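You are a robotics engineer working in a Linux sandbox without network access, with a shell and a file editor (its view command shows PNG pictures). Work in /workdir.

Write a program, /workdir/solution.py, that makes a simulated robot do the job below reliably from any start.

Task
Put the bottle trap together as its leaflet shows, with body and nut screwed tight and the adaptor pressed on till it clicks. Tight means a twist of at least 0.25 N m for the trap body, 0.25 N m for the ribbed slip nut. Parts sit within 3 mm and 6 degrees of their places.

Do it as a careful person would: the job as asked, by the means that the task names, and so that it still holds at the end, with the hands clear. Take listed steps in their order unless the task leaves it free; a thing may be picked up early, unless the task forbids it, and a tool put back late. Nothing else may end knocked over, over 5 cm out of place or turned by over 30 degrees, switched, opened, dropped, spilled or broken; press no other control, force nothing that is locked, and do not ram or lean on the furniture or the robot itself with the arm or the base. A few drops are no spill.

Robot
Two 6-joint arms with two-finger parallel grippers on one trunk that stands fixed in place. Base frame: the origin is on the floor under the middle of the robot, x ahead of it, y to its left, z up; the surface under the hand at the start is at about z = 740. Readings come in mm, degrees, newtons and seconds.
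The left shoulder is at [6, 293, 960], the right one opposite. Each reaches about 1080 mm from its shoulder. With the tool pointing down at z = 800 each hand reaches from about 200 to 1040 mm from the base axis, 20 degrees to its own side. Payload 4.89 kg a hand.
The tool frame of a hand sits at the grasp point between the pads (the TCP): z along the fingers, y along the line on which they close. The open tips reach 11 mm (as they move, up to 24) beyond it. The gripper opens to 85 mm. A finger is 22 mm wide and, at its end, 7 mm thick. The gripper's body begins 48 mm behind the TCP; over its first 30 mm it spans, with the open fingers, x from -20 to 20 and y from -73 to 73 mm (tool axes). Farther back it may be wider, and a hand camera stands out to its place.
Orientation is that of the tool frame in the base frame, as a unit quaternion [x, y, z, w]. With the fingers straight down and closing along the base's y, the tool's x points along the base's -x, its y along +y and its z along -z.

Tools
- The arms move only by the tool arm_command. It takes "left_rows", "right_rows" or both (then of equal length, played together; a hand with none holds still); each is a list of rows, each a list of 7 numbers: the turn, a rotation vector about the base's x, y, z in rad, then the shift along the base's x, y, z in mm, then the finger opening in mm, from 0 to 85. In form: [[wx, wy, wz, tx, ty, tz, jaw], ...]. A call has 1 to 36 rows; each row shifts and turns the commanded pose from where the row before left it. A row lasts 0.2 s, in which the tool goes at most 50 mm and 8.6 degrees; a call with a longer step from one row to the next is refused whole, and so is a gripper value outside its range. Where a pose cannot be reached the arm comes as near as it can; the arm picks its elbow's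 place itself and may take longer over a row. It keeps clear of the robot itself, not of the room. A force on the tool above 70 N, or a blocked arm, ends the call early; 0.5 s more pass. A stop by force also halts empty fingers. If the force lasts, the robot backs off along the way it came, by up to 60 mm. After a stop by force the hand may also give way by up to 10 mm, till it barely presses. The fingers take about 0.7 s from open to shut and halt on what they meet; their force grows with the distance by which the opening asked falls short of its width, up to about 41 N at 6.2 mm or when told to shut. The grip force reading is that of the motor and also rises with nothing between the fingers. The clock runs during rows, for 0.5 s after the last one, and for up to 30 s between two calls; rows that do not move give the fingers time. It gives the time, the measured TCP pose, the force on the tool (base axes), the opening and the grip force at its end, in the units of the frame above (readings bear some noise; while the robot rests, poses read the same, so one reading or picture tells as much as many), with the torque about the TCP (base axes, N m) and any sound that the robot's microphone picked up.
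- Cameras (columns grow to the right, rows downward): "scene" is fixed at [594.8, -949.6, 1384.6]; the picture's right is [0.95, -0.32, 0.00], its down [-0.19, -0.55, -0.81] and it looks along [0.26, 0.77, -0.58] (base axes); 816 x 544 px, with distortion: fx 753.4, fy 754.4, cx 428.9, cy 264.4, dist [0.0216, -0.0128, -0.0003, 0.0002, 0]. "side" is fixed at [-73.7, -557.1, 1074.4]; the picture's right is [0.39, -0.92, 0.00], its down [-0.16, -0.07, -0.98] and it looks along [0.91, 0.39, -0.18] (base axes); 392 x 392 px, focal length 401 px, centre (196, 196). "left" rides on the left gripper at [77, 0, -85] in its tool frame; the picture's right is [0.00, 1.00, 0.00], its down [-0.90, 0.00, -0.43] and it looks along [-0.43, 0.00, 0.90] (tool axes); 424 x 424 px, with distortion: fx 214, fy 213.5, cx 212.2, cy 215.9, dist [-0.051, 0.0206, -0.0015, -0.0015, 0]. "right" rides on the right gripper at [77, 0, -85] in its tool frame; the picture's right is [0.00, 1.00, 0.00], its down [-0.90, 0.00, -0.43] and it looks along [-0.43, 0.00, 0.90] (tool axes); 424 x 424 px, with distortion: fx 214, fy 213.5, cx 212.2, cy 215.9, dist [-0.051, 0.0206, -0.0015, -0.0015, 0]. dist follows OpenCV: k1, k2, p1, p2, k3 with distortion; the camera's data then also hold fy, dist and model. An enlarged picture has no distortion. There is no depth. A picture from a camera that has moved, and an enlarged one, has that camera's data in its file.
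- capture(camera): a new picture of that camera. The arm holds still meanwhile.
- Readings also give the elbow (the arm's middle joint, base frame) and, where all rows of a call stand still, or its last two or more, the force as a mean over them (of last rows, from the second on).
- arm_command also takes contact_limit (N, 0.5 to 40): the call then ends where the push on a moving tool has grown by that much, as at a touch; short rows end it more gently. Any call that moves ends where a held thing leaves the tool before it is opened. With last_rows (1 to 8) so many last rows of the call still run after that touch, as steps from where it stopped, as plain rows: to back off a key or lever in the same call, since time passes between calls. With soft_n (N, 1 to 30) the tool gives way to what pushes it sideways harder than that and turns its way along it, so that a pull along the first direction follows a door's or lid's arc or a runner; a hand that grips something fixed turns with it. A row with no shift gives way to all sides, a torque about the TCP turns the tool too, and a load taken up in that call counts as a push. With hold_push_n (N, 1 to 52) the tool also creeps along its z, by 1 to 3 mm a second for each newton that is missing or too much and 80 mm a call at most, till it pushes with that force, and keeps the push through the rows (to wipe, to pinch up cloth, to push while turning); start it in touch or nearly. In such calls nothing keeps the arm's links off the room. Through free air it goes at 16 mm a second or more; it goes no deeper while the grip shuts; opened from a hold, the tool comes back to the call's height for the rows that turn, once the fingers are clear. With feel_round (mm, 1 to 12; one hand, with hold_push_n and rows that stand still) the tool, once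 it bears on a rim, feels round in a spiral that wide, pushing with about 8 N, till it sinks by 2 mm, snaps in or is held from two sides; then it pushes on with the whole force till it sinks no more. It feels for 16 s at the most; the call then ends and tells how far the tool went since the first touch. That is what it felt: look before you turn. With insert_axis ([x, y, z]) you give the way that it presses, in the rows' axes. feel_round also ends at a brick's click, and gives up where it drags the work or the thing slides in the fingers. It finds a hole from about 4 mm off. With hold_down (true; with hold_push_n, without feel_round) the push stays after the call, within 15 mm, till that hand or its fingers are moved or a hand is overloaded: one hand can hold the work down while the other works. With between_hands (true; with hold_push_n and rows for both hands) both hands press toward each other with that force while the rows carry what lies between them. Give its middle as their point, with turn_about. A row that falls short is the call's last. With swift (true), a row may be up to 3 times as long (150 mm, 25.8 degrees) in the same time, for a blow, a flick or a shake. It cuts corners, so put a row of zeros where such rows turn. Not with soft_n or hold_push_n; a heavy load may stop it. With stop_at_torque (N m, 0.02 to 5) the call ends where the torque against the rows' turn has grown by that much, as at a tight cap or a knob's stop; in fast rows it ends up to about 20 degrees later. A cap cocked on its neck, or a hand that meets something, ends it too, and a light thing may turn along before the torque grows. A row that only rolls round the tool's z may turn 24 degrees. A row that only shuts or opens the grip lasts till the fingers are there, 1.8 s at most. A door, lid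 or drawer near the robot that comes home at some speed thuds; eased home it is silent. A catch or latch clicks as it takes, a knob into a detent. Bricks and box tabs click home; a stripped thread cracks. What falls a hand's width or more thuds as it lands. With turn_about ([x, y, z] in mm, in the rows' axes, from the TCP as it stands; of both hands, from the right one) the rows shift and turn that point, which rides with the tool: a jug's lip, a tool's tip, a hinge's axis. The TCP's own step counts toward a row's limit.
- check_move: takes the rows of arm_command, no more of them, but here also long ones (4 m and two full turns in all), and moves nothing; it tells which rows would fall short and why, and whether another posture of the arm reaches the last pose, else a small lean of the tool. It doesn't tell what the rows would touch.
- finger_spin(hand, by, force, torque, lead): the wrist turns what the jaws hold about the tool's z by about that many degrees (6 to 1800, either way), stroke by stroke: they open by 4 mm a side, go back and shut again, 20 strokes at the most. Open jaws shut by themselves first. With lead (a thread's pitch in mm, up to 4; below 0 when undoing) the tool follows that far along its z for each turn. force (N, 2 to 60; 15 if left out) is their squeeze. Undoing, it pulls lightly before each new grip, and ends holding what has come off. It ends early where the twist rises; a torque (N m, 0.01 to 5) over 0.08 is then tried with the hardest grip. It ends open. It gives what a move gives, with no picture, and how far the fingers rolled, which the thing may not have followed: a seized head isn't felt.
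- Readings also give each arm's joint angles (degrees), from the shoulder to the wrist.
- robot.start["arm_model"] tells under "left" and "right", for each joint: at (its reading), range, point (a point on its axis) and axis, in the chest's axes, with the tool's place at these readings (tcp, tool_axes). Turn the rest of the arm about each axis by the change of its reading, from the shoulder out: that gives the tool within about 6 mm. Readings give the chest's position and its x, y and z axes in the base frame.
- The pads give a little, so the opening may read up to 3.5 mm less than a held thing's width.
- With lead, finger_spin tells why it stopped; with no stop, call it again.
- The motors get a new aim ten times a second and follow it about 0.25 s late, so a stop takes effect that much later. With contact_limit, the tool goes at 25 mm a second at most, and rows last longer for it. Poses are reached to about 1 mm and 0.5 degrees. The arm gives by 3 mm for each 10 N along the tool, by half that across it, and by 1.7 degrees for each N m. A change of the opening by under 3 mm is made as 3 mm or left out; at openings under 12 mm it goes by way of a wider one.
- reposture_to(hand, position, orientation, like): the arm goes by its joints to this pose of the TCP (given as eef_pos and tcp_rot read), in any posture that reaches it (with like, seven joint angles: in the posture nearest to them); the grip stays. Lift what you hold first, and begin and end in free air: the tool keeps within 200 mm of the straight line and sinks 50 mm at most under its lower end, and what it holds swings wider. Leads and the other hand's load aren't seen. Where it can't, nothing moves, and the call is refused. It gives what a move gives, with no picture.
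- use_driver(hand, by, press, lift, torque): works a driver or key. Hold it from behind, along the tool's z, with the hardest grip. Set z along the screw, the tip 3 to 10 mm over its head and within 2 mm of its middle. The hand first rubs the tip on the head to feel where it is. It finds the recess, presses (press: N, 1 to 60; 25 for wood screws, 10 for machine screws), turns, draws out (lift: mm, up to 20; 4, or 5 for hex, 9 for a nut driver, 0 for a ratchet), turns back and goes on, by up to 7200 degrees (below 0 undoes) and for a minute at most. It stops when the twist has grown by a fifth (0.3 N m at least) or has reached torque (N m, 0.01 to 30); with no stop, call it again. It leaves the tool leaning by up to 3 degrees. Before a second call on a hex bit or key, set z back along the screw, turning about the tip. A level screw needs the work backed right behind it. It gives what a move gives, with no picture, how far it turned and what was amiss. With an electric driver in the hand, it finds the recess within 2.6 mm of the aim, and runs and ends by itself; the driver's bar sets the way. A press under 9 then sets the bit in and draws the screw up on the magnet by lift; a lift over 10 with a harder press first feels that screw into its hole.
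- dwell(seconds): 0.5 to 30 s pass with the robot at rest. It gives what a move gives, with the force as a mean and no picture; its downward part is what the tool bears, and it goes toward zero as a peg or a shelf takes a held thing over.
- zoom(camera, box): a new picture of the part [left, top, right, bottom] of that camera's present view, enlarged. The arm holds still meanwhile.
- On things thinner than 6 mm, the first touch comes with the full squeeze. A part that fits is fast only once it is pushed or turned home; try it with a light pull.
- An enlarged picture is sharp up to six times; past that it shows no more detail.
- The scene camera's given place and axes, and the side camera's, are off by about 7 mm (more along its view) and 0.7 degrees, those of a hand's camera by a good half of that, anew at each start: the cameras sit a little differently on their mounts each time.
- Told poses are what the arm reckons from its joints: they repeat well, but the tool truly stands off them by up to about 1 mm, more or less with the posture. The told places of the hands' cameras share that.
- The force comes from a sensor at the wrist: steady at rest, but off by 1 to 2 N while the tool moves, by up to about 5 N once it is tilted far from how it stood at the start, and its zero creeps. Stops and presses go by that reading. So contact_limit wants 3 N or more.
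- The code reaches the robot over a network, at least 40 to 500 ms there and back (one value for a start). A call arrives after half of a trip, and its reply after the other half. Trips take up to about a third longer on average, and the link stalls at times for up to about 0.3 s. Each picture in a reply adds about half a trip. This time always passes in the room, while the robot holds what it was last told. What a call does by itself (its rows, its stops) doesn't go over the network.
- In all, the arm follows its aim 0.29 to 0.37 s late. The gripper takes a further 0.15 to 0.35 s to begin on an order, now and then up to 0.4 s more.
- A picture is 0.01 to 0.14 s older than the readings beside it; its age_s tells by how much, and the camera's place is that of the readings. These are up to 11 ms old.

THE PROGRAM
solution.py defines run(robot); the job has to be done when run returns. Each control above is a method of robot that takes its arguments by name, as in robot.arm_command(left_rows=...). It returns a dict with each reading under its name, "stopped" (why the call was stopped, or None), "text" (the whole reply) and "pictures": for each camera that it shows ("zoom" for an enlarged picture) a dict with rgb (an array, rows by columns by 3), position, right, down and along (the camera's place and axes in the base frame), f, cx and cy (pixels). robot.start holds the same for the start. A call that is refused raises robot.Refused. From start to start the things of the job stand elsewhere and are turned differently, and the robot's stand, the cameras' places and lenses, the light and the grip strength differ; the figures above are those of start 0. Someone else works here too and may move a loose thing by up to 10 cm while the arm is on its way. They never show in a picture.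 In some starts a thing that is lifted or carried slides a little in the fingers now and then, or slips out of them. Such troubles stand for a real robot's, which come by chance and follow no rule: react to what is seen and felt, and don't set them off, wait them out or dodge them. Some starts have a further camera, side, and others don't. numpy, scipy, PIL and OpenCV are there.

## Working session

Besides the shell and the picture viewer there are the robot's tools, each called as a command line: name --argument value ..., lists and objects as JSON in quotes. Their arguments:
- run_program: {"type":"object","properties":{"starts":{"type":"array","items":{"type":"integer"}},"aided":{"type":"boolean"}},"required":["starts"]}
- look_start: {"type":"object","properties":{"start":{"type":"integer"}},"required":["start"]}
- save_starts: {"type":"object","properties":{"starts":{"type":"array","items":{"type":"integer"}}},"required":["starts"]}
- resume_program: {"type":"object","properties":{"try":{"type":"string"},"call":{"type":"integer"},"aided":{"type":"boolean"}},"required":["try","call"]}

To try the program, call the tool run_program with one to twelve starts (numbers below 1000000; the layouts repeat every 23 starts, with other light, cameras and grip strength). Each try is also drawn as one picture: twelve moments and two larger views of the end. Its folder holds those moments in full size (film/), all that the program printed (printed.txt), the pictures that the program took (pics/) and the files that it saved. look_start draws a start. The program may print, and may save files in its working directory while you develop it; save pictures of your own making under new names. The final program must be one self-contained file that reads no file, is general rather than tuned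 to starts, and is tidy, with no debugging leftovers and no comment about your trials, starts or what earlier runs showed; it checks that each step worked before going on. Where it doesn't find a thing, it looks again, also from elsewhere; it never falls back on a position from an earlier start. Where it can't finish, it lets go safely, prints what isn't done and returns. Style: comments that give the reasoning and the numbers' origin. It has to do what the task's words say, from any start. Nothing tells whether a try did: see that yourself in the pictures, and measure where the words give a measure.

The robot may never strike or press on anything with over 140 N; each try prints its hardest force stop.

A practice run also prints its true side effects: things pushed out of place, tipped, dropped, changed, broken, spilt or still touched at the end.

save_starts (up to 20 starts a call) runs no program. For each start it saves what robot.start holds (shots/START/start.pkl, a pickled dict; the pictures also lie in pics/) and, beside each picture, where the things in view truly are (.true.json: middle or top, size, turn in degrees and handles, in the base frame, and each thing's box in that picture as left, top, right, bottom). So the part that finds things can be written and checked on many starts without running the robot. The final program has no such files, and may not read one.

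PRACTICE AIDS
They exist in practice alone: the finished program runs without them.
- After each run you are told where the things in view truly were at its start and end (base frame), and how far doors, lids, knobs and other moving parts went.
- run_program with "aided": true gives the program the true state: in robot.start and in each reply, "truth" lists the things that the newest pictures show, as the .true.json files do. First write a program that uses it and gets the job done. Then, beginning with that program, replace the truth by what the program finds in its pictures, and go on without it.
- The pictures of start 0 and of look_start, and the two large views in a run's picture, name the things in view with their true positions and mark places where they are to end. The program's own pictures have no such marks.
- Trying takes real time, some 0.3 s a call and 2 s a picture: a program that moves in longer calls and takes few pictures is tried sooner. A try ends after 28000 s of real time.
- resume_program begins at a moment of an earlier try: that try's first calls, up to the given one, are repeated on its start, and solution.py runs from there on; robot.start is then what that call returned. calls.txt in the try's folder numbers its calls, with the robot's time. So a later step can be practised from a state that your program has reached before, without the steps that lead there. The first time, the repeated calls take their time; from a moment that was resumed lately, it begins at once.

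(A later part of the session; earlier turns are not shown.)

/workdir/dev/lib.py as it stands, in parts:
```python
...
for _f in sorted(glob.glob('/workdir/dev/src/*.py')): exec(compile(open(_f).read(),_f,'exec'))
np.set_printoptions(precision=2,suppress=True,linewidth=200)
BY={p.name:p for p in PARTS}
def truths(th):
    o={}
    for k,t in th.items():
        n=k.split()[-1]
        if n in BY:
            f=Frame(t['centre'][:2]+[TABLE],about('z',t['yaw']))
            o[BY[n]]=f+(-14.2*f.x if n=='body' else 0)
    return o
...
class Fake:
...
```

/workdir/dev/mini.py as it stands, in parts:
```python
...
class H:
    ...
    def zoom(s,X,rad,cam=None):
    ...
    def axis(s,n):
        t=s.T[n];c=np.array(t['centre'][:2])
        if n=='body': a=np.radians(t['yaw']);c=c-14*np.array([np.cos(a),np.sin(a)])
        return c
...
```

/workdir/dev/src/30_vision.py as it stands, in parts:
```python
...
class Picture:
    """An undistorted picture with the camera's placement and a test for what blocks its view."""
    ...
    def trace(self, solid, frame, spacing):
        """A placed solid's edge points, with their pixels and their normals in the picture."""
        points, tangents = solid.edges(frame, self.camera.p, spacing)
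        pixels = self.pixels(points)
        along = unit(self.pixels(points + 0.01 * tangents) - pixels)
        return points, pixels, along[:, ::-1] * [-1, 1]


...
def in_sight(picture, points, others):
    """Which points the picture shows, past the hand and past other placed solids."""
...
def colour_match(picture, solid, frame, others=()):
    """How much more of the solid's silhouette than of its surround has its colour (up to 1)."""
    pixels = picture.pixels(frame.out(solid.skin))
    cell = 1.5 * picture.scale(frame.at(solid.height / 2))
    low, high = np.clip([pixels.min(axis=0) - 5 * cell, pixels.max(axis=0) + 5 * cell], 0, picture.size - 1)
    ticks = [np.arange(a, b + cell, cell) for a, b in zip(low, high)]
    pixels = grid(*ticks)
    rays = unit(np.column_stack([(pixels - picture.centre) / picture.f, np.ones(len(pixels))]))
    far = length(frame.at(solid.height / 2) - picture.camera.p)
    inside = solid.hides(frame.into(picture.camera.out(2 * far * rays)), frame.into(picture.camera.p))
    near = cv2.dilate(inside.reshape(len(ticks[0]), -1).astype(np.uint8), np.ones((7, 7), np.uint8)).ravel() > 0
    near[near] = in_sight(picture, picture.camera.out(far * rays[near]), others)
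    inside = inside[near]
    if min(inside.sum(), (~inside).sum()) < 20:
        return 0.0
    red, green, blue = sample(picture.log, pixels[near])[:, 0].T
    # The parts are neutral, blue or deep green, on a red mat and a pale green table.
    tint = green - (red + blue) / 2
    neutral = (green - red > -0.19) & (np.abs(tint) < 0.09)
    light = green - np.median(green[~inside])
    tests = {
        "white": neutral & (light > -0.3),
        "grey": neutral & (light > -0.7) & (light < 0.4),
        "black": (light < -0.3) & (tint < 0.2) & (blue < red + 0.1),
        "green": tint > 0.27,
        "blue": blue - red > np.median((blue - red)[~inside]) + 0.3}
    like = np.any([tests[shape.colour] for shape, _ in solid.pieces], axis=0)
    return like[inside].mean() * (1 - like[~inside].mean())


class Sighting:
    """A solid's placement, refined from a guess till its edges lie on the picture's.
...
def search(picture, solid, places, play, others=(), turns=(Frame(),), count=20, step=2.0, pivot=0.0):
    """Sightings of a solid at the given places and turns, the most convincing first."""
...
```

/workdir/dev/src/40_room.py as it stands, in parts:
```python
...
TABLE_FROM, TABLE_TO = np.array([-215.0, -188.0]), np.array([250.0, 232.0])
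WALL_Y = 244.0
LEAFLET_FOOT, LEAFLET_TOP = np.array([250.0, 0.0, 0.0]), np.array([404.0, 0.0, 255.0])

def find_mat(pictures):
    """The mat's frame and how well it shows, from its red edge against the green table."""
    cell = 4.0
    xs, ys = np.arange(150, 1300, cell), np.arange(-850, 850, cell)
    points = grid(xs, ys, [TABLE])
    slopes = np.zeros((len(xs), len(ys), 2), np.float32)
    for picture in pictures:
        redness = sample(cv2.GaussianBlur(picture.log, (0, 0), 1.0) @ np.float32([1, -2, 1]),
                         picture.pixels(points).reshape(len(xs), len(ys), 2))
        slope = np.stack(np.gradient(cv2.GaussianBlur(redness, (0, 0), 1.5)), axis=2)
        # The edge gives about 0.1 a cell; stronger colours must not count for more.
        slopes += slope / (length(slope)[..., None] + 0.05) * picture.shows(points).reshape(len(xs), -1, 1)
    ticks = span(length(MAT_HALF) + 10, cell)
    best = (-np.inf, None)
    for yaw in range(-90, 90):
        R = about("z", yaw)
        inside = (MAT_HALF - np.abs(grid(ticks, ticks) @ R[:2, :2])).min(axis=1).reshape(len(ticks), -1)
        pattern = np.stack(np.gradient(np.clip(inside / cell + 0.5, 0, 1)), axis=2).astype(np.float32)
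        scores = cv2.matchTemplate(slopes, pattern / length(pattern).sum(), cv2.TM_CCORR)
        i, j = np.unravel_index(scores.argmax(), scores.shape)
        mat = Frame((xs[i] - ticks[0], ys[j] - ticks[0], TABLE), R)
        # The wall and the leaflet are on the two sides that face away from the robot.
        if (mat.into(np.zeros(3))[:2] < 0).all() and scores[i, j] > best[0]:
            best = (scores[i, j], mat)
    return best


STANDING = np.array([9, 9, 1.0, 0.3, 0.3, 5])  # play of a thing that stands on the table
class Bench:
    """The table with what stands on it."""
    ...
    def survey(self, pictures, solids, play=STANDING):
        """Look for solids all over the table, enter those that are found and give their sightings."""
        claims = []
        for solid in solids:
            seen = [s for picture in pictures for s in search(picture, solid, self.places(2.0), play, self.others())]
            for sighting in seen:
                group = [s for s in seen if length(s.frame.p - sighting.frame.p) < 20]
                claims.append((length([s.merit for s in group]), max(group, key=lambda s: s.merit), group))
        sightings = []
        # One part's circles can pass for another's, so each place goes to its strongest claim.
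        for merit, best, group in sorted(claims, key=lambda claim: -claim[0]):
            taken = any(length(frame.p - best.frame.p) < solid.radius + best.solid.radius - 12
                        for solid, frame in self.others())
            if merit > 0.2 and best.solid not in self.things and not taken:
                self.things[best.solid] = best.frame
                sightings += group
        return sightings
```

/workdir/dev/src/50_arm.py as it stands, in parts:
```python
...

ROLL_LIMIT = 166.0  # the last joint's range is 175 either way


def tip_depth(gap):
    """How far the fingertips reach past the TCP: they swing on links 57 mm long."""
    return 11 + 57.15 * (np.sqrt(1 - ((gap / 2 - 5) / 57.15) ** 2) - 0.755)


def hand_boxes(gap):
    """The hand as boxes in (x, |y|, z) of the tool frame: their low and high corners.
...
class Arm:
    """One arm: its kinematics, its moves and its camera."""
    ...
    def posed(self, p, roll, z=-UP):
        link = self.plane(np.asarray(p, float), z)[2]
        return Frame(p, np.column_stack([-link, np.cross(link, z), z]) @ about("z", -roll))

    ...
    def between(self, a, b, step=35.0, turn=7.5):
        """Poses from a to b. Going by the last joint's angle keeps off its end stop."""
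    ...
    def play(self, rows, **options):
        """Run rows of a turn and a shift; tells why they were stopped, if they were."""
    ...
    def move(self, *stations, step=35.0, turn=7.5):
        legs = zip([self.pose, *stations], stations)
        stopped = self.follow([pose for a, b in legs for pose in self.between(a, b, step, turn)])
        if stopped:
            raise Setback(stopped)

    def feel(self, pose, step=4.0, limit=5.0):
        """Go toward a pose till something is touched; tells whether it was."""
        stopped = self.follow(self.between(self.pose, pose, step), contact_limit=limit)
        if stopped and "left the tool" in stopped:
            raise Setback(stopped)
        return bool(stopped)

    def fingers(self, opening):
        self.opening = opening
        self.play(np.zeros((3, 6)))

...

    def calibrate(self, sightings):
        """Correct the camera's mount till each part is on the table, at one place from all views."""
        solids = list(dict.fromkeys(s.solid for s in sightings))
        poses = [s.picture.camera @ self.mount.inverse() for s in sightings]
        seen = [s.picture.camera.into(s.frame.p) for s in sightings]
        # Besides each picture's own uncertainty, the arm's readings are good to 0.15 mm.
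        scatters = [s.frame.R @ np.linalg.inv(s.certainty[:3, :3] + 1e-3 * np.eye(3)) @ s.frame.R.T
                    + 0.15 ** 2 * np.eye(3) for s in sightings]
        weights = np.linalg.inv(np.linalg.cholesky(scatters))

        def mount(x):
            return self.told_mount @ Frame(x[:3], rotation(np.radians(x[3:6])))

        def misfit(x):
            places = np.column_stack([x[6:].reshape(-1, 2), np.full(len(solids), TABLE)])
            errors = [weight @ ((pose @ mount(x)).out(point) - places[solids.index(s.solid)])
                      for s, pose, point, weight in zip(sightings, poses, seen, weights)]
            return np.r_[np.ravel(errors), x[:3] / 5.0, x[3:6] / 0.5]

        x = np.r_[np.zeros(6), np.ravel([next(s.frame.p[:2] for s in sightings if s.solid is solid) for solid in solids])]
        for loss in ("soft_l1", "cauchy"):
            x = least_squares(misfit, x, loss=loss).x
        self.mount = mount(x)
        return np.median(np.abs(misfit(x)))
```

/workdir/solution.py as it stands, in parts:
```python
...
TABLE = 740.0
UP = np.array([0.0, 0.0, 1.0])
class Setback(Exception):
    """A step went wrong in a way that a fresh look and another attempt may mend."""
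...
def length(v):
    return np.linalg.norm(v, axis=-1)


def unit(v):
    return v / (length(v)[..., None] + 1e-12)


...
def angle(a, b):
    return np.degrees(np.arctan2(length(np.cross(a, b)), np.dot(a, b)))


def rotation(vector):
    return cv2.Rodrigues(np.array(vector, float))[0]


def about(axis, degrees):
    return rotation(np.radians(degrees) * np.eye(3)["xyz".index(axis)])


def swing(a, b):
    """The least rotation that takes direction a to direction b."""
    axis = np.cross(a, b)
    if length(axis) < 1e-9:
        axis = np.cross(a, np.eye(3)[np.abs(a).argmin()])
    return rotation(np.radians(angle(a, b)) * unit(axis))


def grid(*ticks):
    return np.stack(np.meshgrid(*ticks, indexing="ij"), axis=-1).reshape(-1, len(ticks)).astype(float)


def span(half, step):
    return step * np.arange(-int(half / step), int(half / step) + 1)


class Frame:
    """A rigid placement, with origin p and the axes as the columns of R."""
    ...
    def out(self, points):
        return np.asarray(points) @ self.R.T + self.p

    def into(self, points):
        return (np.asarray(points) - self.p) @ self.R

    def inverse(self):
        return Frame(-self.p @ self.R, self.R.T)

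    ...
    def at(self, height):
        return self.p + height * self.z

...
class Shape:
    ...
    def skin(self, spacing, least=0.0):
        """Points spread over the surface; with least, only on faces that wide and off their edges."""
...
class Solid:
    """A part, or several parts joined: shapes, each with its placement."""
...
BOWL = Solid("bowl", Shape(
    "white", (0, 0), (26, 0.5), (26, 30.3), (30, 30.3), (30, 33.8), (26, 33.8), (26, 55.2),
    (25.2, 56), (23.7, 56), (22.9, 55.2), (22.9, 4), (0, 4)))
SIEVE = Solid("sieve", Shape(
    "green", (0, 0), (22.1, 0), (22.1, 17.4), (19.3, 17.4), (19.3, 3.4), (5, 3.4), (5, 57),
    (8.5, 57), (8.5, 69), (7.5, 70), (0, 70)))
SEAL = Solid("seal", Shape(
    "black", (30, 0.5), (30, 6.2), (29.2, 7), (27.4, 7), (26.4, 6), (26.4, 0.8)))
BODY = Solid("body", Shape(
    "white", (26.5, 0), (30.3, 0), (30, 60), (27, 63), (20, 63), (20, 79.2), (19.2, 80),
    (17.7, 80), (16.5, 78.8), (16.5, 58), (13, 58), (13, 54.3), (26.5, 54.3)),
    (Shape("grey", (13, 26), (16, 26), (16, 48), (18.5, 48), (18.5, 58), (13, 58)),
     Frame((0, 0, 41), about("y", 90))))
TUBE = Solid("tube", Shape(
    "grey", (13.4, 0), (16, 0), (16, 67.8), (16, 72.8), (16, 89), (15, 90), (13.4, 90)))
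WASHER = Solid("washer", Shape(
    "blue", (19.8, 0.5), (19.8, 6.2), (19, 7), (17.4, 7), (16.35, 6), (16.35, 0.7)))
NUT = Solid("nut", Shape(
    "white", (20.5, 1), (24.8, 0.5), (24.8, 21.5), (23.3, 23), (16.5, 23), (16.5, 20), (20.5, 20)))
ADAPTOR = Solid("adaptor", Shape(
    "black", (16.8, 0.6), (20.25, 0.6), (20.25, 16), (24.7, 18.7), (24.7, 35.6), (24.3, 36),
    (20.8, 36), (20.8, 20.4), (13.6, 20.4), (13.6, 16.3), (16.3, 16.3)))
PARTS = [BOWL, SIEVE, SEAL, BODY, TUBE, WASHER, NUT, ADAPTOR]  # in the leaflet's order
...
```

View /workdir/dev/m1.png

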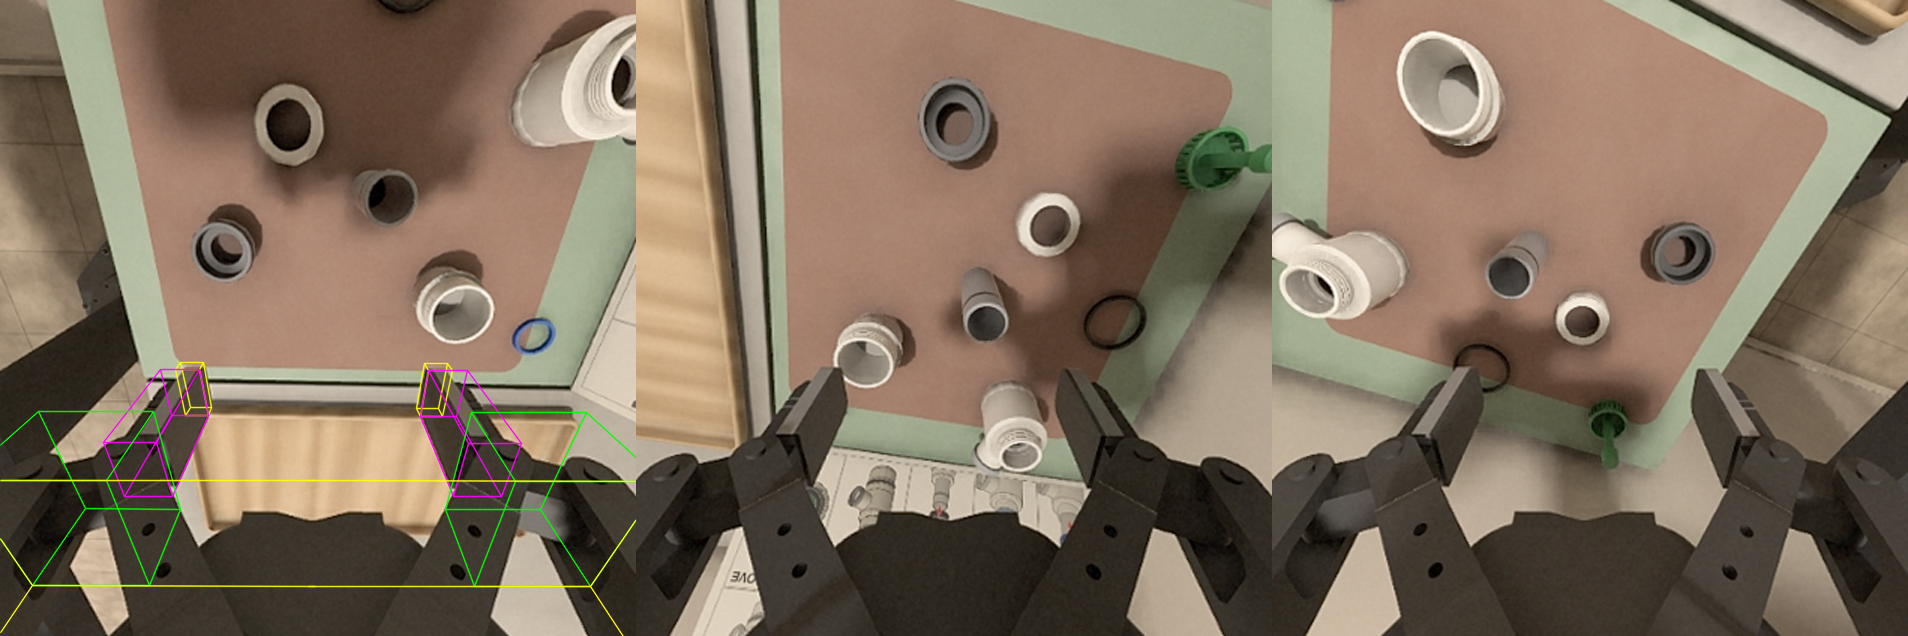

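```bash
cd /workdir/dev; python - <<'E'
s=open('src/30_vision.py').read()
s=s.replace('''"black": (light < -0.3) & (tint < 0.2) & (blue < red + 0.1),''','''"black": (light < np.where(neutral, 0.1, -0.4)) & (tint < 0.2) & (blue < red + 0.1),''')
s=s.replace('''blue - red > np.median((blue - red)[~inside]) + 0.3}''','''(blue > red) & (blue > green)}''')
open('src/30_vision.py','w').write(s)

s=open('src/50_arm.py').read()
a=s.index('    def calibrate')
s=s[:a]+'''    def calibrate(self, groups):
        """Correct the camera's mount till each group of sightings shows one place on the table."""
        sightings = [(k, s) for k, group in enumerate(groups) for s in group]
        poses = [s.picture.camera @ self.mount.inverse() for _, s in sightings]
        # Besides each picture's own uncertainty, the arm's readings are good to 0.1 mm.
        scatters = [s.frame.R @ np.linalg.inv(s.certainty[:3, :3] + 1e-3 * np.eye(3)) @ s.frame.R.T
                    + 0.1 ** 2 * np.eye(3) for _, s in sightings]
        weights = np.linalg.inv(np.linalg.cholesky(scatters))

        def mount(x):
            return self.mount @ Frame(x[:3], rotation(np.radians(x[3:6])))

        def misfit(x):
            errors = [weight @ ((pose @ mount(x)).out(s.picture.camera.into(s.frame.p)) - [*x[6 + 2 * k:8 + 2 * k], TABLE])
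                      for (k, s), pose, weight in zip(sightings, poses, weights)]
            return np.r_[np.ravel(errors), x[:3] / 8.0, x[3:6] / 0.5]

        x = np.r_[np.zeros(6), np.ravel([group[0].frame.p[:2] for group in groups])]
        for loss in ("soft_l1", "cauchy"):
            x = least_squares(misfit, x, loss=loss).x
        self.mount = mount(x)
        LOG("mount", x[:6], np.median(np.abs(misfit(x))), misfit(x)[-15:-6])
'''
s=s.replace('''    def fingers(self, opening):''','''    def shift(self, by, step=4.0):
        """Shift the arm's aim, which under a load lies beyond the measured pose."""
        count = int(length(by) / step) + 1
        return self.play([np.r_[0, 0, 0, by / count]] * count + [np.zeros(6)])

    def bear(self, force):
        """Press down, from touch, till the force reads so much."""
        for _ in range(4):
            if abs(force - self.push) < 2.0:
                return
            self.shift(-UP * (force - self.push) / STIFFNESS)

    def spin(self, degrees, step=22.0, sink=0.0, **options):
        """Turn about the vertical on the spot, anticlockwise from above, sinking meanwhile."""
        count = int(abs(degrees) / step) + 1
        return self.play([np.r_[0, 0, np.radians(degrees), 0, 0, -sink] / count] * count + [np.zeros(6)] * 2, **options)

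    def fingers(self, opening):''')
s=s.replace('''175 either way
''','''175 either way
STIFFNESS = 1.9  # N for each mm by which the aim lies beyond what the tool bears on
''')
open('src/50_arm.py','w').write(s)

s=open('src/40_room.py').read()
s=s.replace('''        sightings = []
''','''        groups = []
''').replace("sightings += group\n        return sightings","groups.append(group)\n        return groups")
s+='''
    def track(self, picture, solid, within=6.0, play=STANDING):
        """The best sighting of a thing close to where it is entered, if there is any."""
        frame = self.things[solid]
        places = frame.p + grid(span(within, 2.0), span(within, 2.0), [0])
        if in_sight(picture, picture.trace(solid, frame, 6.0)[0], self.others(solid)).mean() < 0.3:
            return None
        return next(iter(search(picture, solid, places, play, self.others(solid), [Frame(R=frame.R)], count=2)), None)

    def review(self, picture):
        """Bring the things that a picture shows up to date, and strike out those that are gone."""
        confirmed = []
        for solid, frame in self.others():
            seen = self.track(picture, solid)
            if seen and seen.merit > 0.15:
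                self.things[solid] = seen.frame
                confirmed.append(solid)
            elif in_sight(picture, picture.trace(solid, frame, 6.0)[0], self.others(solid)).mean() > 0.75:
                LOG("   gone", solid.name, seen and (seen.merit, seen.support))
                del self.things[solid]
        return confirmed

    def room(self, points):
        """How far points are from the wall and from the leaflet, which leans back on a stand."""
        local = self.mat.into(points)
        face = np.cross(unit(LEAFLET_TOP - LEAFLET_FOOT), [0, 1, 0])
        leaflet = np.maximum((local - LEAFLET_FOOT) @ face, local[..., 2] - LEAFLET_TOP[2])
        return np.minimum(WALL_Y - local[..., 1], leaflet)

    def clearance(self, arm, pose, gap, target=None, load=None):
        """The room to spare round the arm, the hand and its load; below zero, the pose won't do.

        The fingers may touch the target. Margins: 12 mm to the room, which is known from the
        mat to about 6 mm, and 4 mm to the things, which are known to 2 mm.
        """
        limbs = arm.limbs(pose)
        if limbs is None:
            return -1.0
        low, high = hand_boxes(gap)
        corners = low[:, None] + (high - low)[:, None] * grid([0, 1], [1], [0, 1])
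        corners = pose.out(np.concatenate([corners, corners * [1, -1, 1]], axis=1))
        spare = [self.room(limbs).min() - LIMB_RADIUS - 12, limbs[:, 2].min() - TABLE - LIMB_RADIUS - 12,
                 self.room(corners).min() - 12, corners[2:, :, 2].min() - TABLE - 6]
        if load is not None:
            spare.append(self.room(pose.out(load)).min() - 3)
        for solid, frame in self.others():
            if min(spare) < 0:
                break
            points = frame.out(solid.skin)
            local = pose.into(points)
            folded = np.column_stack([local[:, 0], np.abs(local[:, 1]), local[:, 2]])[:, None]
            first = 3 if solid is target else 0
            spare.append(length(folded - folded.clip(low[first:], high[first:])).min() - 4)
            spare.append(length(points[::5, None] - limbs[-4:]).min() - LIMB_RADIUS - 8)
            if load is not None and solid is not target:
                spare.append(length(local[::2, None] - load[::3]).min() - 6)
        return min(spare)
'''
open('src/40_room.py','w').write(s)
s=open('src/50_arm.py').read()
s=s.replace("STIFFNESS = 1.9 ","LIMB_RADIUS = 58.0  # of the joints' housings\nSTIFFNESS = 1.9 ")
open('src/50_arm.py','w').write(s)
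E
git mv 2>/dev/null; mv src/50_arm.py src/35_arm.py
cat > src/60_job.py <<'E'


# ---------------------------------------------------------------------------
# Handling
# ---------------------------------------------------------------------------

class Grip:
    """Where a part is held: between the heights low and high, where it is so wide.

    A ring is held by its wall, so far off its axis.
    """

    def __init__(self, low, high, width, offset=0.0):
        self.low, self.high, self.width, self.offset = low, high, width, offset
        self.opening = width + (11.0 if offset else 16.0)

    def pose(self, spin, lean):
        """The tool in the part's frame. It leans about a point 8 mm up the pads, which are 22 wide."""
        R = about("z", spin) @ about("y", 180 + lean)
        if abs(lean) > 60:
            height = (self.low + self.high) / 2
        else:
            height = self.low + 8 * np.cos(np.radians(lean)) + 11 * abs(np.sin(np.radians(lean)))
        return Frame(height * UP + self.offset * R[:, 1] - (tip_depth(self.width) - 8) * R[:, 2], R)


# The rings stand out 3.5 mm under the fingertips, so that they are over their
# neck before the inner finger meets its rim.
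GRIPS = {BOWL: Grip(43, 56, 52), SIEVE: Grip(55, 70, 17), SEAL: Grip(3.5, 7, 5, 27), BODY: Grip(65, 80, 40),
         TUBE: Grip(68, 90, 32), WASHER: Grip(3.5, 7, 6, 16), NUT: Grip(6, 21, 50), ADAPTOR: Grip(19, 36, 49.5)}

# The height of each part's foot above the bowl's in the finished trap.
SEATS = {BOWL: 0.0, SIEVE: 4.0, SEAL: 33.8, BODY: 41.0, TUBE: 99.0, WASHER: 121.0, NUT: 110.5, ADAPTOR: 172.7}


def joined(parts):
    """The trap as far as it is built from these parts, to be held by the topmost that is fast."""
    trap = Solid("trap", *[(shape, place + SEATS[part] * UP) for part in parts for shape, place in part.pieces])
    handle = [part for part in (BOWL, BODY, NUT) if part in parts][-1]
    grip = GRIPS[handle]
    GRIPS[trap] = Grip(grip.low + SEATS[handle], grip.high + SEATS[handle], grip.width)
    return trap


class Handler:
    """Finds things on the bench, picks them up and sets them down."""

    def __init__(self, robot):
        self.robot = robot
        self.scene = Picture(robot.start["pictures"]["scene"])
        self.bench = Bench(find_mat([Picture(robot.start["pictures"][name]) for name in ("scene", "left", "right")])[1])
        self.things = self.bench.things
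        self.arm, self.idle = sorted((Arm(robot, side) for side in ("left", "right")),
                                     key=lambda arm: length(arm.base - self.bench.mat.p))
        self.expected = list(PARTS)  # what should be somewhere on the table
        self.held = self.in_hand = None

    # Getting about

    @property
    def load(self):
        return self.in_hand.out(self.held.skin) if self.held else None

    @property
    def skyline(self):
        """A height clear of everything, wherever somebody may have put it meanwhile."""
        return TABLE + max(TUBE.height, *(solid.height for solid in self.expected if solid is not self.held)) + 14

    def home(self, roll, height):
        return self.arm.posed([*self.bench.mat.out([-50, -30, 0])[:2], height], roll)

    def spare(self, stations, gap, target=None, load=None):
        """The least clearance on the way through some stations."""
        least = np.inf
        for a, b in zip(stations, stations[1:]):
            for pose in self.arm.between(a, b, 25.0, 15.0)[::-1]:
                least = min(least, self.bench.clearance(self.arm, pose, gap, target, load))
                if least < 0:
                    return least
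        return least

    def travel(self, goal):
        """Go up, across above the skyline and down; by way of the table's middle if need be."""
        arm, load = self.arm, self.load
        lowest = np.array([[0, 0, tip_depth(0)]]) if load is None else load

        def raised(pose, way):
            return pose + way * max(0.0, self.skyline - pose.out(lowest)[:, 2].min()) / max(way[2], 0.3)

        for detour in (False, True):
            for ways in ((UP, UP), (-arm.pose.z, -goal.z), (UP, -goal.z), (-arm.pose.z, UP)):
                a, b = raised(arm.pose, ways[0]), raised(goal, ways[1])
                middle = [raised(self.home(arm.roll(end), end.p[2]), UP) for end in (a, b) if detour]
                stations = [arm.pose, a, *middle, b, goal]
                stations = [n for m, n in zip(stations, stations[1:]) if length(m.p - n.p) + np.abs(m.R - n.R).max() > 1e-3]
                if self.spare([arm.pose, *stations], max(arm.gap, arm.opening), load=load) >= 0:
                    return arm.move(*stations)
        raise Setback("the arm has no clear way")

    def withdraw(self):
        """Back the empty hand out along its fingers till it is above the skyline."""
        arm = self.arm
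        for way in (-arm.pose.z, unit(UP + 0.3 * unit((arm.base - arm.pose.p) * [1, 1, 0]))):
            rise = self.skyline + tip_depth(0) - arm.pose.p[2]
            goal = arm.pose + way * rise / max(way[2], 0.5)
            if rise > 1 and arm.limbs(goal) is not None:
                return arm.move(goal, step=25.0)

    # Finding things

    def overviews(self, height, rolls):
        self.arm.opening = 85.0
        for roll in rolls:
            self.travel(self.home(roll, height))
            yield self.arm.picture()

    def settle_in(self):
        """Park the other arm, find the parts and calibrate the hand's camera on them."""
        arm, idle, bench = self.arm, self.idle, self.bench
        high = TABLE + 360
        idle.move(idle.pose + UP * (high - idle.pose.p[2]), idle.posed([330, 0.36 * idle.base[1], high], 0))
        pictures = list(self.overviews(TABLE + 215, (0, -110, 110)))
        bench.mat = find_mat(pictures)[1]
        afloat = STANDING * [1, 1, 9, 1, 1, 1]
        groups = bench.survey(pictures, self.expected, afloat)
        LOG("survey", [(g[0].solid.name, len(g), round(float(max(s.merit for s in g)), 2)) for g in groups])
        # Close views of one part from three sides fix the camera where it counts, near the fingers.
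        for solid in sorted(self.things, key=lambda solid: length(self.things[solid].p - self.home(0, TABLE).p)):
            close = []
            for roll in (120, 0, -120):
                pose = arm.posed([*self.things[solid].p[:2], self.skyline + tip_depth(0)], roll)
                if bench.clearance(arm, pose, arm.gap) < 0:
                    break
                self.travel(pose)
                seen = bench.track(arm.picture(surround(solid, self.things[solid], 10)), solid, 20.0, afloat)
                if not seen or seen.merit < 0.25:
                    break
                close.append(seen)
            else:
                arm.calibrate(groups + [close])
                return self.find_lost()
        raise Setback("no part shows well enough to calibrate the hand's camera")

    def lost(self):
        return [solid for solid in self.expected if solid not in self.things and solid is not self.held]

    def further_views(self):
        yield from self.overviews(TABLE + 270, [np.clip(self.arm.roll(self.arm.pose), -120, 120)])
        self.scene.camera += self.bench.mat.p - find_mat([self.scene])[1].p
        box = self.scene.box(self.bench.places(50.0) + 30 * UP)
        yield Picture(self.robot.zoom(camera="scene", box=box)["pictures"]["zoom"], self.scene.camera)
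        yield from self.overviews(TABLE + 240, (-150, -50, 50, 150))

    def find_lost(self):
        """Look from more and more places for whatever is not where it was."""
        pictures = []
        for picture in self.further_views() if self.lost() else ():
            pictures.append(picture)
            LOG("   seeking", [solid.name for solid in self.lost()])
            self.bench.survey(pictures[-2:], self.lost())
            if not self.lost():
                break

    def glance(self):
        """Check the things in the hand camera's view; gives those that are where they were."""
        picture = self.arm.picture()
        confirmed = self.bench.review(picture)
        self.bench.survey([picture], self.lost())
        return confirmed

    def where(self, solid):
        if solid not in self.things:
            self.find_lost()
        if solid not in self.things:
            raise Setback(f"the {solid.name} is nowhere to be seen")
        return self.things[solid]

    # Picking up

    def approach(self, solid, pose):
        """The pose from which to look before gripping, and one with the tips just short of the part."""
        frame = self.things[solid]
        near = pose + pose.z * (pose.into(frame.out(solid.skin))[:, 2].min() - tip_depth(0) - 6)
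        rise = max(20.0, TABLE + TUBE.height + 12 - near.at(tip_depth(0))[2])
        return near + pose.z * rise / min(pose.z[2], -0.7), near

    def best_grip(self, solid, leans, useful=lambda pose: True):
        """The tool's pose for the handiest grip with the first of the leans that allows any."""
        arm, grip, frame = self.arm, GRIPS[solid], self.where(solid)
        for lean in leans:
            options = []
            for spin, signed in grid(range(0, 360, 15), sorted({lean, -lean})):
                pose = frame @ grip.pose(spin, signed)
                if pose.z[2] < -0.45 and self.bench.clearance(arm, pose, grip.opening, solid) >= 0:
                    spare = self.spare([pose, self.approach(solid, pose)[0]], grip.opening, solid)
                    if spare >= 0 and abs(arm.roll(pose)) < ROLL_LIMIT - 6:
                        spare = min(spare, self.bench.clearance(arm, pose, grip.opening, solid))
                        options.append((abs(arm.roll(pose) - arm.roll(arm.pose)) / 20 - min(spare, 20), pose))
            for _, pose in sorted(options, key=lambda option: option[0]):
                if useful(pose):
                    return pose
        return None

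    def pick(self, solid, pose):
        arm, grip, planned = self.arm, GRIPS[solid], self.things[solid]
        arm.opening = grip.opening
        self.travel(self.approach(solid, pose)[0])
        if solid not in self.glance() or self.lost():
            if self.things.get(solid) is planned:
                del self.things[solid]
            raise Setback("something has been moved")
        pose += (self.things[solid].at(grip.low) - planned.at(grip.low)) * [1, 1, 0]
        if self.spare([arm.pose, pose], grip.opening, solid) < -2:
            raise Setback(f"the way to the {solid.name} is not clear")
        arm.move(self.approach(solid, pose)[1], step=25.0)
        if grip.offset:
            # A ring leaves no room for error in height, so that is taken from a touch on the table.
            arm.feel(pose + pose.z * (grip.low + 2), step=2.0)
            LOG("   table at", arm.pose.p[2] - pose.p[2] + grip.low)
            short = arm.pose.p[2] > pose.p[2] - 1
            arm.shift(UP * grip.low)
        else:
            short = arm.feel(pose) and length(arm.pose.p - pose.p) > 3
        if short:
            del self.things[solid]
            raise Setback(f"the fingers met something on their way to the {solid.name}")
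        arm.fingers(0.0)
        LOG("picked", solid.name, pose.into(arm.pose.p), "lean", angle(pose.z, -UP), "roll", arm.roll(pose), S=arm)
        self.held, self.in_hand = solid, arm.pose.inverse() @ self.things.pop(solid)
        self.check_hold()
        arm.move(arm.pose + 15 * UP, step=8.0)

    def check_hold(self):
        width = GRIPS[self.held].width
        if not max(width - 5, 2.0) < self.arm.gap < width + 3:
            raise Setback(f"the {self.held.name} is not between the fingers as it should be")

    def measure_held(self, picture=None):
        """See how the load sits in the fingers, in which it may have slid or swivelled."""
        self.check_hold()
        tool, solid, grip = self.arm.pose, self.held, GRIPS[self.held]
        frame, pivot = tool @ self.in_hand, (grip.low + grip.high) / 2
        picture = picture or self.arm.picture(surround(solid, frame, 8))
        swivels = [rotation(np.radians(a) * tool.y) @ frame.R for a in span(24, 4.0)]
        places = frame.at(pivot) + grid(span(8, 1.5), span(2, 1.5), np.arange(-4.5, 13, 1.5)) @ tool.R.T
        found = search(picture, solid, places, np.array([3, 3, 3, 5, 5, 5]), turns=[
            Frame(-pivot * R[:, 2], R) for R in swivels], count=3, step=1.5, pivot=pivot)
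        found.append(Sighting(picture, solid, frame, np.array([2, 2, 2, 3, 3, 5]), pivot=pivot))
        seen = max(found, key=lambda sighting: sighting.merit)
        LOG("   held", solid.name, "merit", seen.merit, seen.support, seen.shown, "moved", (seen.frame.p - frame.p) @ tool.R, "axis", np.degrees(seen.frame.z @ tool.R)[:2], V=(picture, seen))
        if seen.merit < 0.15:
            raise Setback(f"the {solid.name} does not show in the fingers")
        self.in_hand = tool.inverse() @ seen.frame

    # Setting down

    def holding_at(self, point, spin=0.0, height=0.0):
        """The tool's pose with the load upright and the point of its axis at that height in a place."""
        tool = self.arm.pose
        R = about("z", spin) @ swing(tool.R @ self.in_hand.z, UP) @ tool.R
        return Frame(point - R @ self.in_hand.at(height), R)

    def let_go(self, opening=None):
        self.arm.fingers(opening or min(85.0, max(self.arm.gap + 10, GRIPS[self.held].opening)))
        self.held = None

    def workable(self, p):
        """Whether the hand can turn right round over a place, and reach the finished trap's top."""
        local = self.bench.mat.into(p)[:2]
        return ((local > TABLE_FROM + 40).all() and self.bench.room(p + 200 * UP) > 118
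                and all(Bench(self.bench.mat).clearance(self.arm, self.arm.posed(p + height * UP, 0), 60) >= 0
                        for height in (120, 260)))

    def free_spots(self, solid):
        """Workable places for a thing, the best first: roomy, and then close to where it is."""
        spots = np.array([p for p in self.bench.places(15.0) if self.workable(p)])
        now = self.things[solid].p if solid in self.things else self.arm.pose.p

        def reach(thing):
            return BODY.reach if thing is self.expected[0] else thing.reach

        room = np.min([length((spots - frame.at(other.height / 2))[:, :2]) - reach(other) - reach(solid)
                       for other, frame in self.bench.others(solid)] + [np.full(len(spots), 45.0)], axis=0)
        # A place well inside the workable ones stays workable if the thing is nudged.
        inside = (length(spots[:, None] - spots) < 35).sum(axis=1)
        return spots[np.argsort(length(spots - now) / 30 - room - inside)]

    def set_down(self):
        """Stand the load upright on a free spot."""
        arm, solid = self.arm, self.held
        self.measure_held()
        for spot in self.free_spots(solid)[:40]:
            poses = [self.holding_at(spot, spin) for spin in range(0, 360, 20)]
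            for pose in sorted(poses, key=lambda pose: abs(arm.roll(pose) - arm.roll(arm.pose)) + 2 * angle(pose.z, arm.pose.z)):
                way = [pose + 110 * UP, pose, pose + -100 * pose.z]
                if self.spare(way, GRIPS[solid].opening) >= 3 and self.spare(way[1::-1], arm.gap, load=self.load) >= 3:
                    self.travel(pose + 25 * UP)
                    self.measure_held()
                    arm.move(self.holding_at(spot + 8 * UP))
                    arm.feel(self.holding_at(spot - (0.5 if GRIPS[solid].offset else 3) * UP), step=2.0)
                    frame = arm.pose @ self.in_hand
                    LOG("set down", solid.name, frame.p, frame.tilt, S=arm)
                    self.let_go()
                    self.things[solid] = Frame([*frame.p[:2], TABLE], swing(frame.z, UP) @ frame.R)
                    return self.withdraw()
        raise Setback(f"there is no place to set the {solid.name} down")

    def rehome(self, solid):
        """Move a thing to a free spot; if it cannot be got at, move its nearest neighbour instead."""
        place = self.where(solid).p
        for thing in sorted(self.things, key=lambda thing: length(self.things[thing].p - place))[:3]:
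            pose = self.best_grip(thing, (0, 8, 16, 24, 32, 40, 48, 56))
            if pose:
                self.pick(thing, pose)
                return self.set_down()
        raise Setback(f"the {solid.name} is out of the hand's reach")


def surround(solid, frame, margin):
    """Points that enclose a placed solid with a margin."""
    return (frame.out(solid.skin[::4])[:, None] + margin * np.vstack([np.eye(3), -np.eye(3)])).reshape(-1, 3)
E
cat > src/70_assembly.py <<'E'


# ---------------------------------------------------------------------------
# The job
# ---------------------------------------------------------------------------

MATES = {SIEVE: BOWL, SEAL: BOWL, BODY: BOWL, TUBE: BODY, WASHER: TUBE, NUT: TUBE, ADAPTOR: TUBE}
# How far above its seat a part comes to rest when it is merely set on: on the start of
# its thread, or on the bead that it has to click over.
PROUD = {BODY: 6.0, NUT: 4.5, ADAPTOR: 14.0}
# The face on which the fingertips can press a part down: its height, and the opening for it.
FACES = {SEAL: (7, 54.0), BODY: (63, 44.0), WASHER: (7, 34.5), NUT: (23, 36.0), ADAPTOR: (36, 38.0)}
PITCH = 2.5


class Assembler(Handler):
    """Builds the trap up from the bowl, in the leaflet's order."""

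    def __init__(self, robot):
        super().__init__(robot)
        self.built = [BOWL]

    @property
    def trap(self):
        return self.expected[0]

    def fetch(self, part):
        """Get the part into the fingers, held straight, with the trap where it can be worked on."""
        for _ in range(5):
            place = self.where(self.trap).p
            if not self.workable(place):
                self.rehome(self.trap)
            elif part is BODY and length(self.where(TUBE).p - place) < BODY.reach + TUBE.radius + 8:
                self.rehome(TUBE)  # It is tall enough for the outlet to sweep it over.
            else:
                pose = self.best_grip(part, [0])
                if pose:
                    return self.pick(part, pose)
                self.rehome(part)
        raise Setback(f"the {part.name} cannot be gripped straight")

    def measure_trap(self, picture, mate):
        """Update the trap's place and give the middle of one part's rim. Only the tube sits loosely."""
        seen = self.bench.track(picture, self.trap, 8.0)
        LOG("   trap", seen and (seen.merit, seen.support, seen.shown, seen.frame.p - self.things[self.trap].p), V=(picture, seen))
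        if not seen or seen.merit < 0.15:
            del self.things[self.trap]
            return None
        self.things[self.trap] = seen.frame
        others = [(part, seen.frame + SEATS[part] * UP) for part in self.built if part is not mate]
        lean = 2.0 if mate is TUBE else 0.3
        rim = Sighting(picture, mate, seen.frame + SEATS[mate] * UP, np.array([0.7, 0.7, 0.7, lean, lean, 1]), others)
        LOG("   rim", mate.name, rim.support, rim.frame.at(mate.height) - seen.frame.p, rim.frame.tilt, V=(picture, rim))
        return rim.frame.at(mate.height)

    def sight(self, part):
        """Carry the part to beside the trap, with the camera right over it, and find the rim there."""
        arm, mate = self.arm, MATES[part]
        for _ in range(3):
            trap = self.things[self.trap]
            options = []
            for spin in range(0, 360, 15):
                over = self.holding_at([*trap.p[:2], self.skyline + 1], spin)
                beside = over + unit(over.x * [1, 1, 0]) * -80
                down = self.holding_at(trap.at(SEATS[mate] + mate.height if GRIPS[part].offset else SEATS[part]), spin)
                spare = min(self.bench.clearance(arm, pose, GRIPS[part].opening) for pose in (beside, over))
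                if spare >= 0 and abs(arm.roll(over)) < ROLL_LIMIT - 10 and arm.limbs(down) is not None:
                    options.append((abs(arm.roll(over) - arm.roll(arm.pose)), beside))
            if not options:
                break
            self.travel(min(options, key=lambda option: option[0])[1])
            picture = arm.picture(surround(self.trap, trap, 6))
            rim = self.measure_trap(picture, mate)
            if rim is not None:
                return rim
            self.glance()
            if self.trap not in self.things or not self.workable(self.things[self.trap].p):
                break
        raise Setback("the trap has been moved")

    def line_up(self, point, height):
        """Bring a point of the load's axis to a place, making up for where the arm falls short."""
        arm = self.arm
        for _ in range(4):
            miss = point - (arm.pose @ self.in_hand).at(height)
            LOG("   miss", miss, (arm.pose @ self.in_hand).tilt)
            if (arm.pose @ self.in_hand).tilt > 1:
                arm.move(self.holding_at(point, height=height))
            elif length(miss[:2]) > 0.3:
                arm.move(arm.pose + miss)
            else:
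                return

    def put_on(self, part):
        arm, grip = self.arm, GRIPS[part]
        rim = self.sight(part)
        trap = self.things[self.trap]
        self.measure_held()
        # The nut is wide inside up to its top, and only the hole there fits the tube closely.
        mouth = 20.0 if part is NUT else 0.0
        arm.move(self.holding_at([*rim[:2], self.skyline]), self.holding_at(rim + 5 * UP, height=mouth), step=20.0)
        self.measure_held()
        self.line_up(rim + 3 * UP, mouth)
        if grip.offset:
            arm.feel(arm.pose + -(3 + grip.low + 2) * UP, step=1.5, limit=4.0)
            proud = (arm.pose @ self.in_hand).p[2] - (rim[2] - 3)
        else:
            rest = trap.at(SEATS[part] + PROUD.get(part, 0.0))
            if not arm.feel(arm.pose + -8 * UP, step=2.0, limit=6.0):
                arm.feel(self.holding_at(trap.at(SEATS[part] - 2)), limit=6.0)
            proud = (arm.pose @ self.in_hand).p[2] - rest[2]
        LOG("put", part.name, "proud", proud, (arm.pose @ self.in_hand).p - trap.p, S=arm)
        if proud > 2.5:
            arm.move(arm.pose + UP * (self.skyline - (arm.pose @ self.in_hand).p[2]), step=10.0)
            raise Setback(f"the {part.name} caught on its way down")
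        self.let_go(grip.width + 8)

    def touch_face(self, part):
        """Set the fingertips on a part that is on the trap; gives how far it is above its seat."""
        arm, (face, opening) = self.arm, FACES[part]
        seated = self.things[self.trap].at(SEATS[part] + face + tip_depth(opening))
        arm.feel(arm.posed(seated - 3 * UP, arm.roll(arm.pose)), step=3.0)
        return arm.pose.p[2] - seated[2]

    def over_face(self, part, proud):
        arm, (face, opening) = self.arm, FACES[part]
        above = self.things[self.trap].at(SEATS[part] + proud + face + tip_depth(opening) + 5)
        arm.move(arm.posed(above, arm.roll(arm.pose)), step=15.0)
        arm.fingers(opening)

    def screw(self, part):
        arm = self.arm
        self.over_face(part, PROUD[part] + 1)
        for stroke, force in enumerate((20, 56, 20, 20, 56)):
            arm.spin(ROLL_LIMIT - 3 - arm.roll(arm.pose))
            zero, twist = arm.push, arm.twist
            proud = self.touch_face(part)
            LOG("touch", proud, S=arm)
            arm.bear(zero + force)
            LOG("  pressed", S=arm)
            for a in (160, 160) if stroke < 4 else (15, 15, 15):
                arm.spin(-a, step=a / 8, sink=PITCH * a / 360)
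                LOG("  turned", arm.twist - twist, S=arm)
            arm.shift(UP * ((arm.push - zero) / STIFFNESS + 4), step=8.0)
            LOG("  up", T=(self.robot, part.name, "bowl"))

    def click(self, part):
        arm = self.arm
        self.over_face(part, PROUD[part] + 3)
        LOG("touch", self.touch_face(part), S=arm)
        for k in range(9):
            arm.shift(-3 * UP, 1.5)
            LOG("  push", S=arm)
            if arm.push > 40:
                break

    def inspect(self, part):
        self.withdraw()
        picture = self.arm.picture(surround(self.trap, self.things[self.trap], 10))
        LOG("after", part.name, T=(self.robot, part.name, MATES[part].name))

    def add(self, part):
        if self.held is not part:
            self.fetch(part)
        self.put_on(part)
        if part in (BODY, NUT):
            self.screw(part)
        if part is ADAPTOR:
            self.click(part)
        self.inspect(part)
        self.built.append(part)
        self.expected.remove(part)
        frame = self.things.pop(self.trap)
        self.expected[0] = joined(self.built)
        self.things[self.trap] = frame

    def recover(self):
        if self.held and self.arm.gap < 2:
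            self.held = None
        if not self.held:
            self.withdraw()
            self.find_lost()

    def build(self):
        self.settle_in()
        for part in PARTS[1:]:
            for attempt in range(4):
                try:
                    self.add(part)
                    break
                except Setback as trouble:
                    LOG("SETBACK", trouble, S=self.arm, T=(self.robot, part.name))
                    self.recover()
            else:
                return


def run(robot):
    Assembler(robot).build()
E
cat > devlog.py <<'E'

import pickle as _pk, time as _time, traceback as _tb
np.set_printoptions(precision=2, suppress=True, linewidth=250)
_N = [0, 0]
def _fmt(x):
    if isinstance(x, (float, np.floating)): return '%.2f' % x
    if isinstance(x, tuple): return '(' + ' '.join(map(_fmt, x)) + ')'
    return ' '.join(str(x).split())
def LOG(*a, S=None, V=None, T=None):
    t = (' ' if str(a[0]).startswith(' ') else '') + ' '.join(map(_fmt, a))
    if S is not None and hasattr(S, 'reply'):
        r = S.reply
        t += ' | #%d t%.0f z%.1f F%s Tz%.2f g%.1f/%.0f %s %s' % (_N[1], r['time_s'], S.pose.p[2], S.readings['force'], S.twist, S.gap, S.readings['gripper_force'], (r['stopped'] or '').split('):')[-1][:28], {k: v for k, v in r.items() if not k.startswith(('left', 'right', 'chest', 'stopped')) and k not in ('text', 'truth', 'pictures', 'time_s', 'arm_model')} or '')
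    if V is not None and V[1]:
        _N[0] += 1; p, s = V; t += ' v%d' % _N[0]
        _pk.dump(dict(rgb=(np.exp(p.log) - 20).round().clip(0, 255).astype('u1'), f=p.f, c=p.centre, cam=(p.camera.p, p.camera.R), name=s.solid.name, n=len(s.solid.pieces), frame=(s.frame.p, s.frame.R), tool=(_J[0].arm.pose.p, _J[0].arm.pose.R), gap=_J[0].arm.gap), open('v%d.pkl' % _N[0], 'wb'))
    if T is not None and 'truth' in T[0].start:
        for x in T[0].capture(camera=_J[0].arm.side).get('truth') or []:
            if x['name'].split()[-1] in T[1:]: t += ' {%s %s y%s t%s %s}' % (x['name'].split()[-1], x['centre'][:2], x.get('yaw'), x.get('tilt'), x.get('foot_top_z'))
    with open('log.txt', 'a') as f: print(t.replace('.0,', ',').replace('.0]', ']'), file=f)
_J = [None]
_init = Handler.__init__
def _i(self, robot): _J[0] = self; _init(self, robot)
Handler.__init__ = _i
class _Count:
    def __init__(s, r): s._r = r
    def __getattr__(s, k):
        v = getattr(s._r, k)
        if k in ('arm_command', 'capture', 'zoom', 'dwell', 'check_move'):
            def f(**kw):
                _N[1] += 1
                return v(**kw)
            return f
        return v
_run = run
def run(robot):
    try: _run(_Count(robot))
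    except Exception: LOG('CRASH', _tb.format_exc()[-900:]); raise
    LOG('cpu', _time.process_time())
E
cat > build.sh <<'E'
#!/bin/bash
# build.sh dev [extra.py] | final
cd /workdir/dev
if [ "$1" = final ]; then cat src/*.py | grep -v '^ *LOG(' > ../solution.py; else cat src/*.py $2 devlog.py > ../solution.py; fi
python -c "import ast;ast.parse(open('/workdir/solution.py').read())"; wc -l ../solution.py; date
E
chmod +x build.sh; sed -i 's/^np.set_printoptions/LOG=lambda *a,**k:None\nnp.set_printoptions/' lib.py; ./build.sh dev
cat > t_plan.py <<'E'
from lib import *
for s in range(23):
    d,th=load(s if s!=19 else 19);T=truths(th)
    if len(T)<8: print(s,'short');continue
    j=Assembler(Fake(d));j.things.update(T);t=time.time();o=[]
    if not j.workable(T[BOWL].p):
        sp=j.free_spots(BOWL)[0];g=j.best_grip(BOWL,(0,8,16,24,32,40,48,56));o.append('BOWL lean %s ->%.0f'%(g and round(angle(g.z,-UP)),min(length(f.p-sp) for _,f in j.bench.others(BOWL))));j.things[BOWL]=Frame(sp)
    for part in PARTS[1:]:
        if part is BODY and length(j.things[TUBE].p-j.things[j.trap].p)<85:o.append('tube near')
        g=j.best_grip(part,(0,8,16,24,32,40,48,56))
        if not g or angle(g.z,-UP)>1:
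            sp=j.free_spots(part)[0];j.things[part]=Frame(sp);o.append('%s %s%s'%(part.name,g and (round(angle(g.z,-UP)),round(j.arm.roll(g))),'' if j.best_grip(part,[0]) else ' STILL'))
        del j.things[part];j.built.append(part);j.expected.remove(part);f=j.things.pop(j.trap);j.expected[0]=joined(j.built);j.things[j.trap]=f
    print(s,j.arm.side,o,'%.1f'%(time.time()-t))
E
python t_plan.py
```

```text
1348 ../solution.py
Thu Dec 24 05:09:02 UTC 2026
0 right ['tube (24, 29)'] 1.0
1 right ['sieve (8, 13)'] 0.8
2 right ['BOWL lean 0 ->130', 'body (24, 16)'] 1.3
3 right [] 0.7
4 right ['washer (8, 21)'] 0.9
5 right ['sieve (16, 29)', 'body (8, 15)'] 1.3
6 right ['sieve (16, 36)'] 0.9
7 right ['BOWL lean 0 ->121'] 1.1
8 right ['body (8, -2)', 'adaptor (8, 28)'] 1.2
9 left ['sieve (16, 35)', 'seal (16, -132)'] 1.4
10 right [] 0.7
11 right [] 0.5
12 right ['tube (16, 27)'] 1.1
13 left ['BOWL lean 16 ->107', 'sieve (24, 71)'] 1.3
14 left ['washer (40, 32)', 'nut (32, 55)'] 1.3
15 right ['body (32, 5)', 'nut (8, 18)'] 1.2
16 left ['BOWL lean 8 ->137', 'seal (24, -128)'] 1.4
17 left ['sieve (16, -61)', 'seal (16, -121)', 'body (8, -111)'] 1.6
18 right ['tube (16, 23)'] 1.0
19 right ['sieve (24, 14)', 'body (8, 31)'] 1.2
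20 right ['body (8, 14)', 'nut (8, 57)'] 1.4
21 right ['body (8, 42)'] 0.9
22 right ['tube (16, 11)', 'adaptor None'] 1.3
```

run_program --starts '[10]' --aided true

```text
start 10: the program ran to its end; ended at 495 s after 185 calls; force stops 0; side effects: none; picture: runs/016_start10/film.png
truly, at the start (base frame, mm): trap bowl middle [797.0, -414.0, 768.0], turned -71.0 degrees; scrap sieve middle [583.0, -282.0, 775.0], turned 129.0 degrees; bowl seal middle [727.0, -220.0, 743.0], turned 43.0 degrees; inlet tube middle [876.0, -376.0, 785.0], turned -144.0 degrees; tube washer middle [834.0, -330.0, 743.0], turned 124.0 degrees; trap body middle [870.0, -246.0, 780.0], turned -133.0 degrees; ribbed slip nut middle [788.0, -172.0, 752.0], turned 37.0 degrees; waste adaptor middle [647.0, -338.0, 758.0], turned -67.0 degrees; wooden linen tray middle [608.0, -566.0, 751.0], turned -135.0 degrees; hand towel middle [410.0, -668.0, 760.0], its own corners [[505.0, -706.0, 741.0], [473.0, -614.0, 741.0], [255.0, -668.0, 741.0], [425.0, -650.0, 768.0]], 24% lying open
truly, at the end (base frame, mm): trap bowl middle [754.0, -376.0, 770.0], turned -169.0 degrees; scrap sieve middle [751.0, -360.0, 765.0], turned 48.0 degrees; bowl seal middle [752.0, -367.0, 770.0], turned -169.0 degrees; inlet tube middle [876.0, -376.0, 785.0], turned -144.0 degrees; tube washer middle [834.0, -330.0, 743.0], turned 124.0 degrees; trap body middle [758.0, -322.0, 767.0], turned 11.0 degrees; ribbed slip nut middle [788.0, -172.0, 752.0], turned 37.0 degrees; waste adaptor middle [647.0, -338.0, 758.0], turned -67.0 degrees; wooden linen tray middle [608.0, -566.0, 751.0], turned -135.0 degrees; leaflet middle [1079.0, -551.0, 873.0], turned -135.0 degrees
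```

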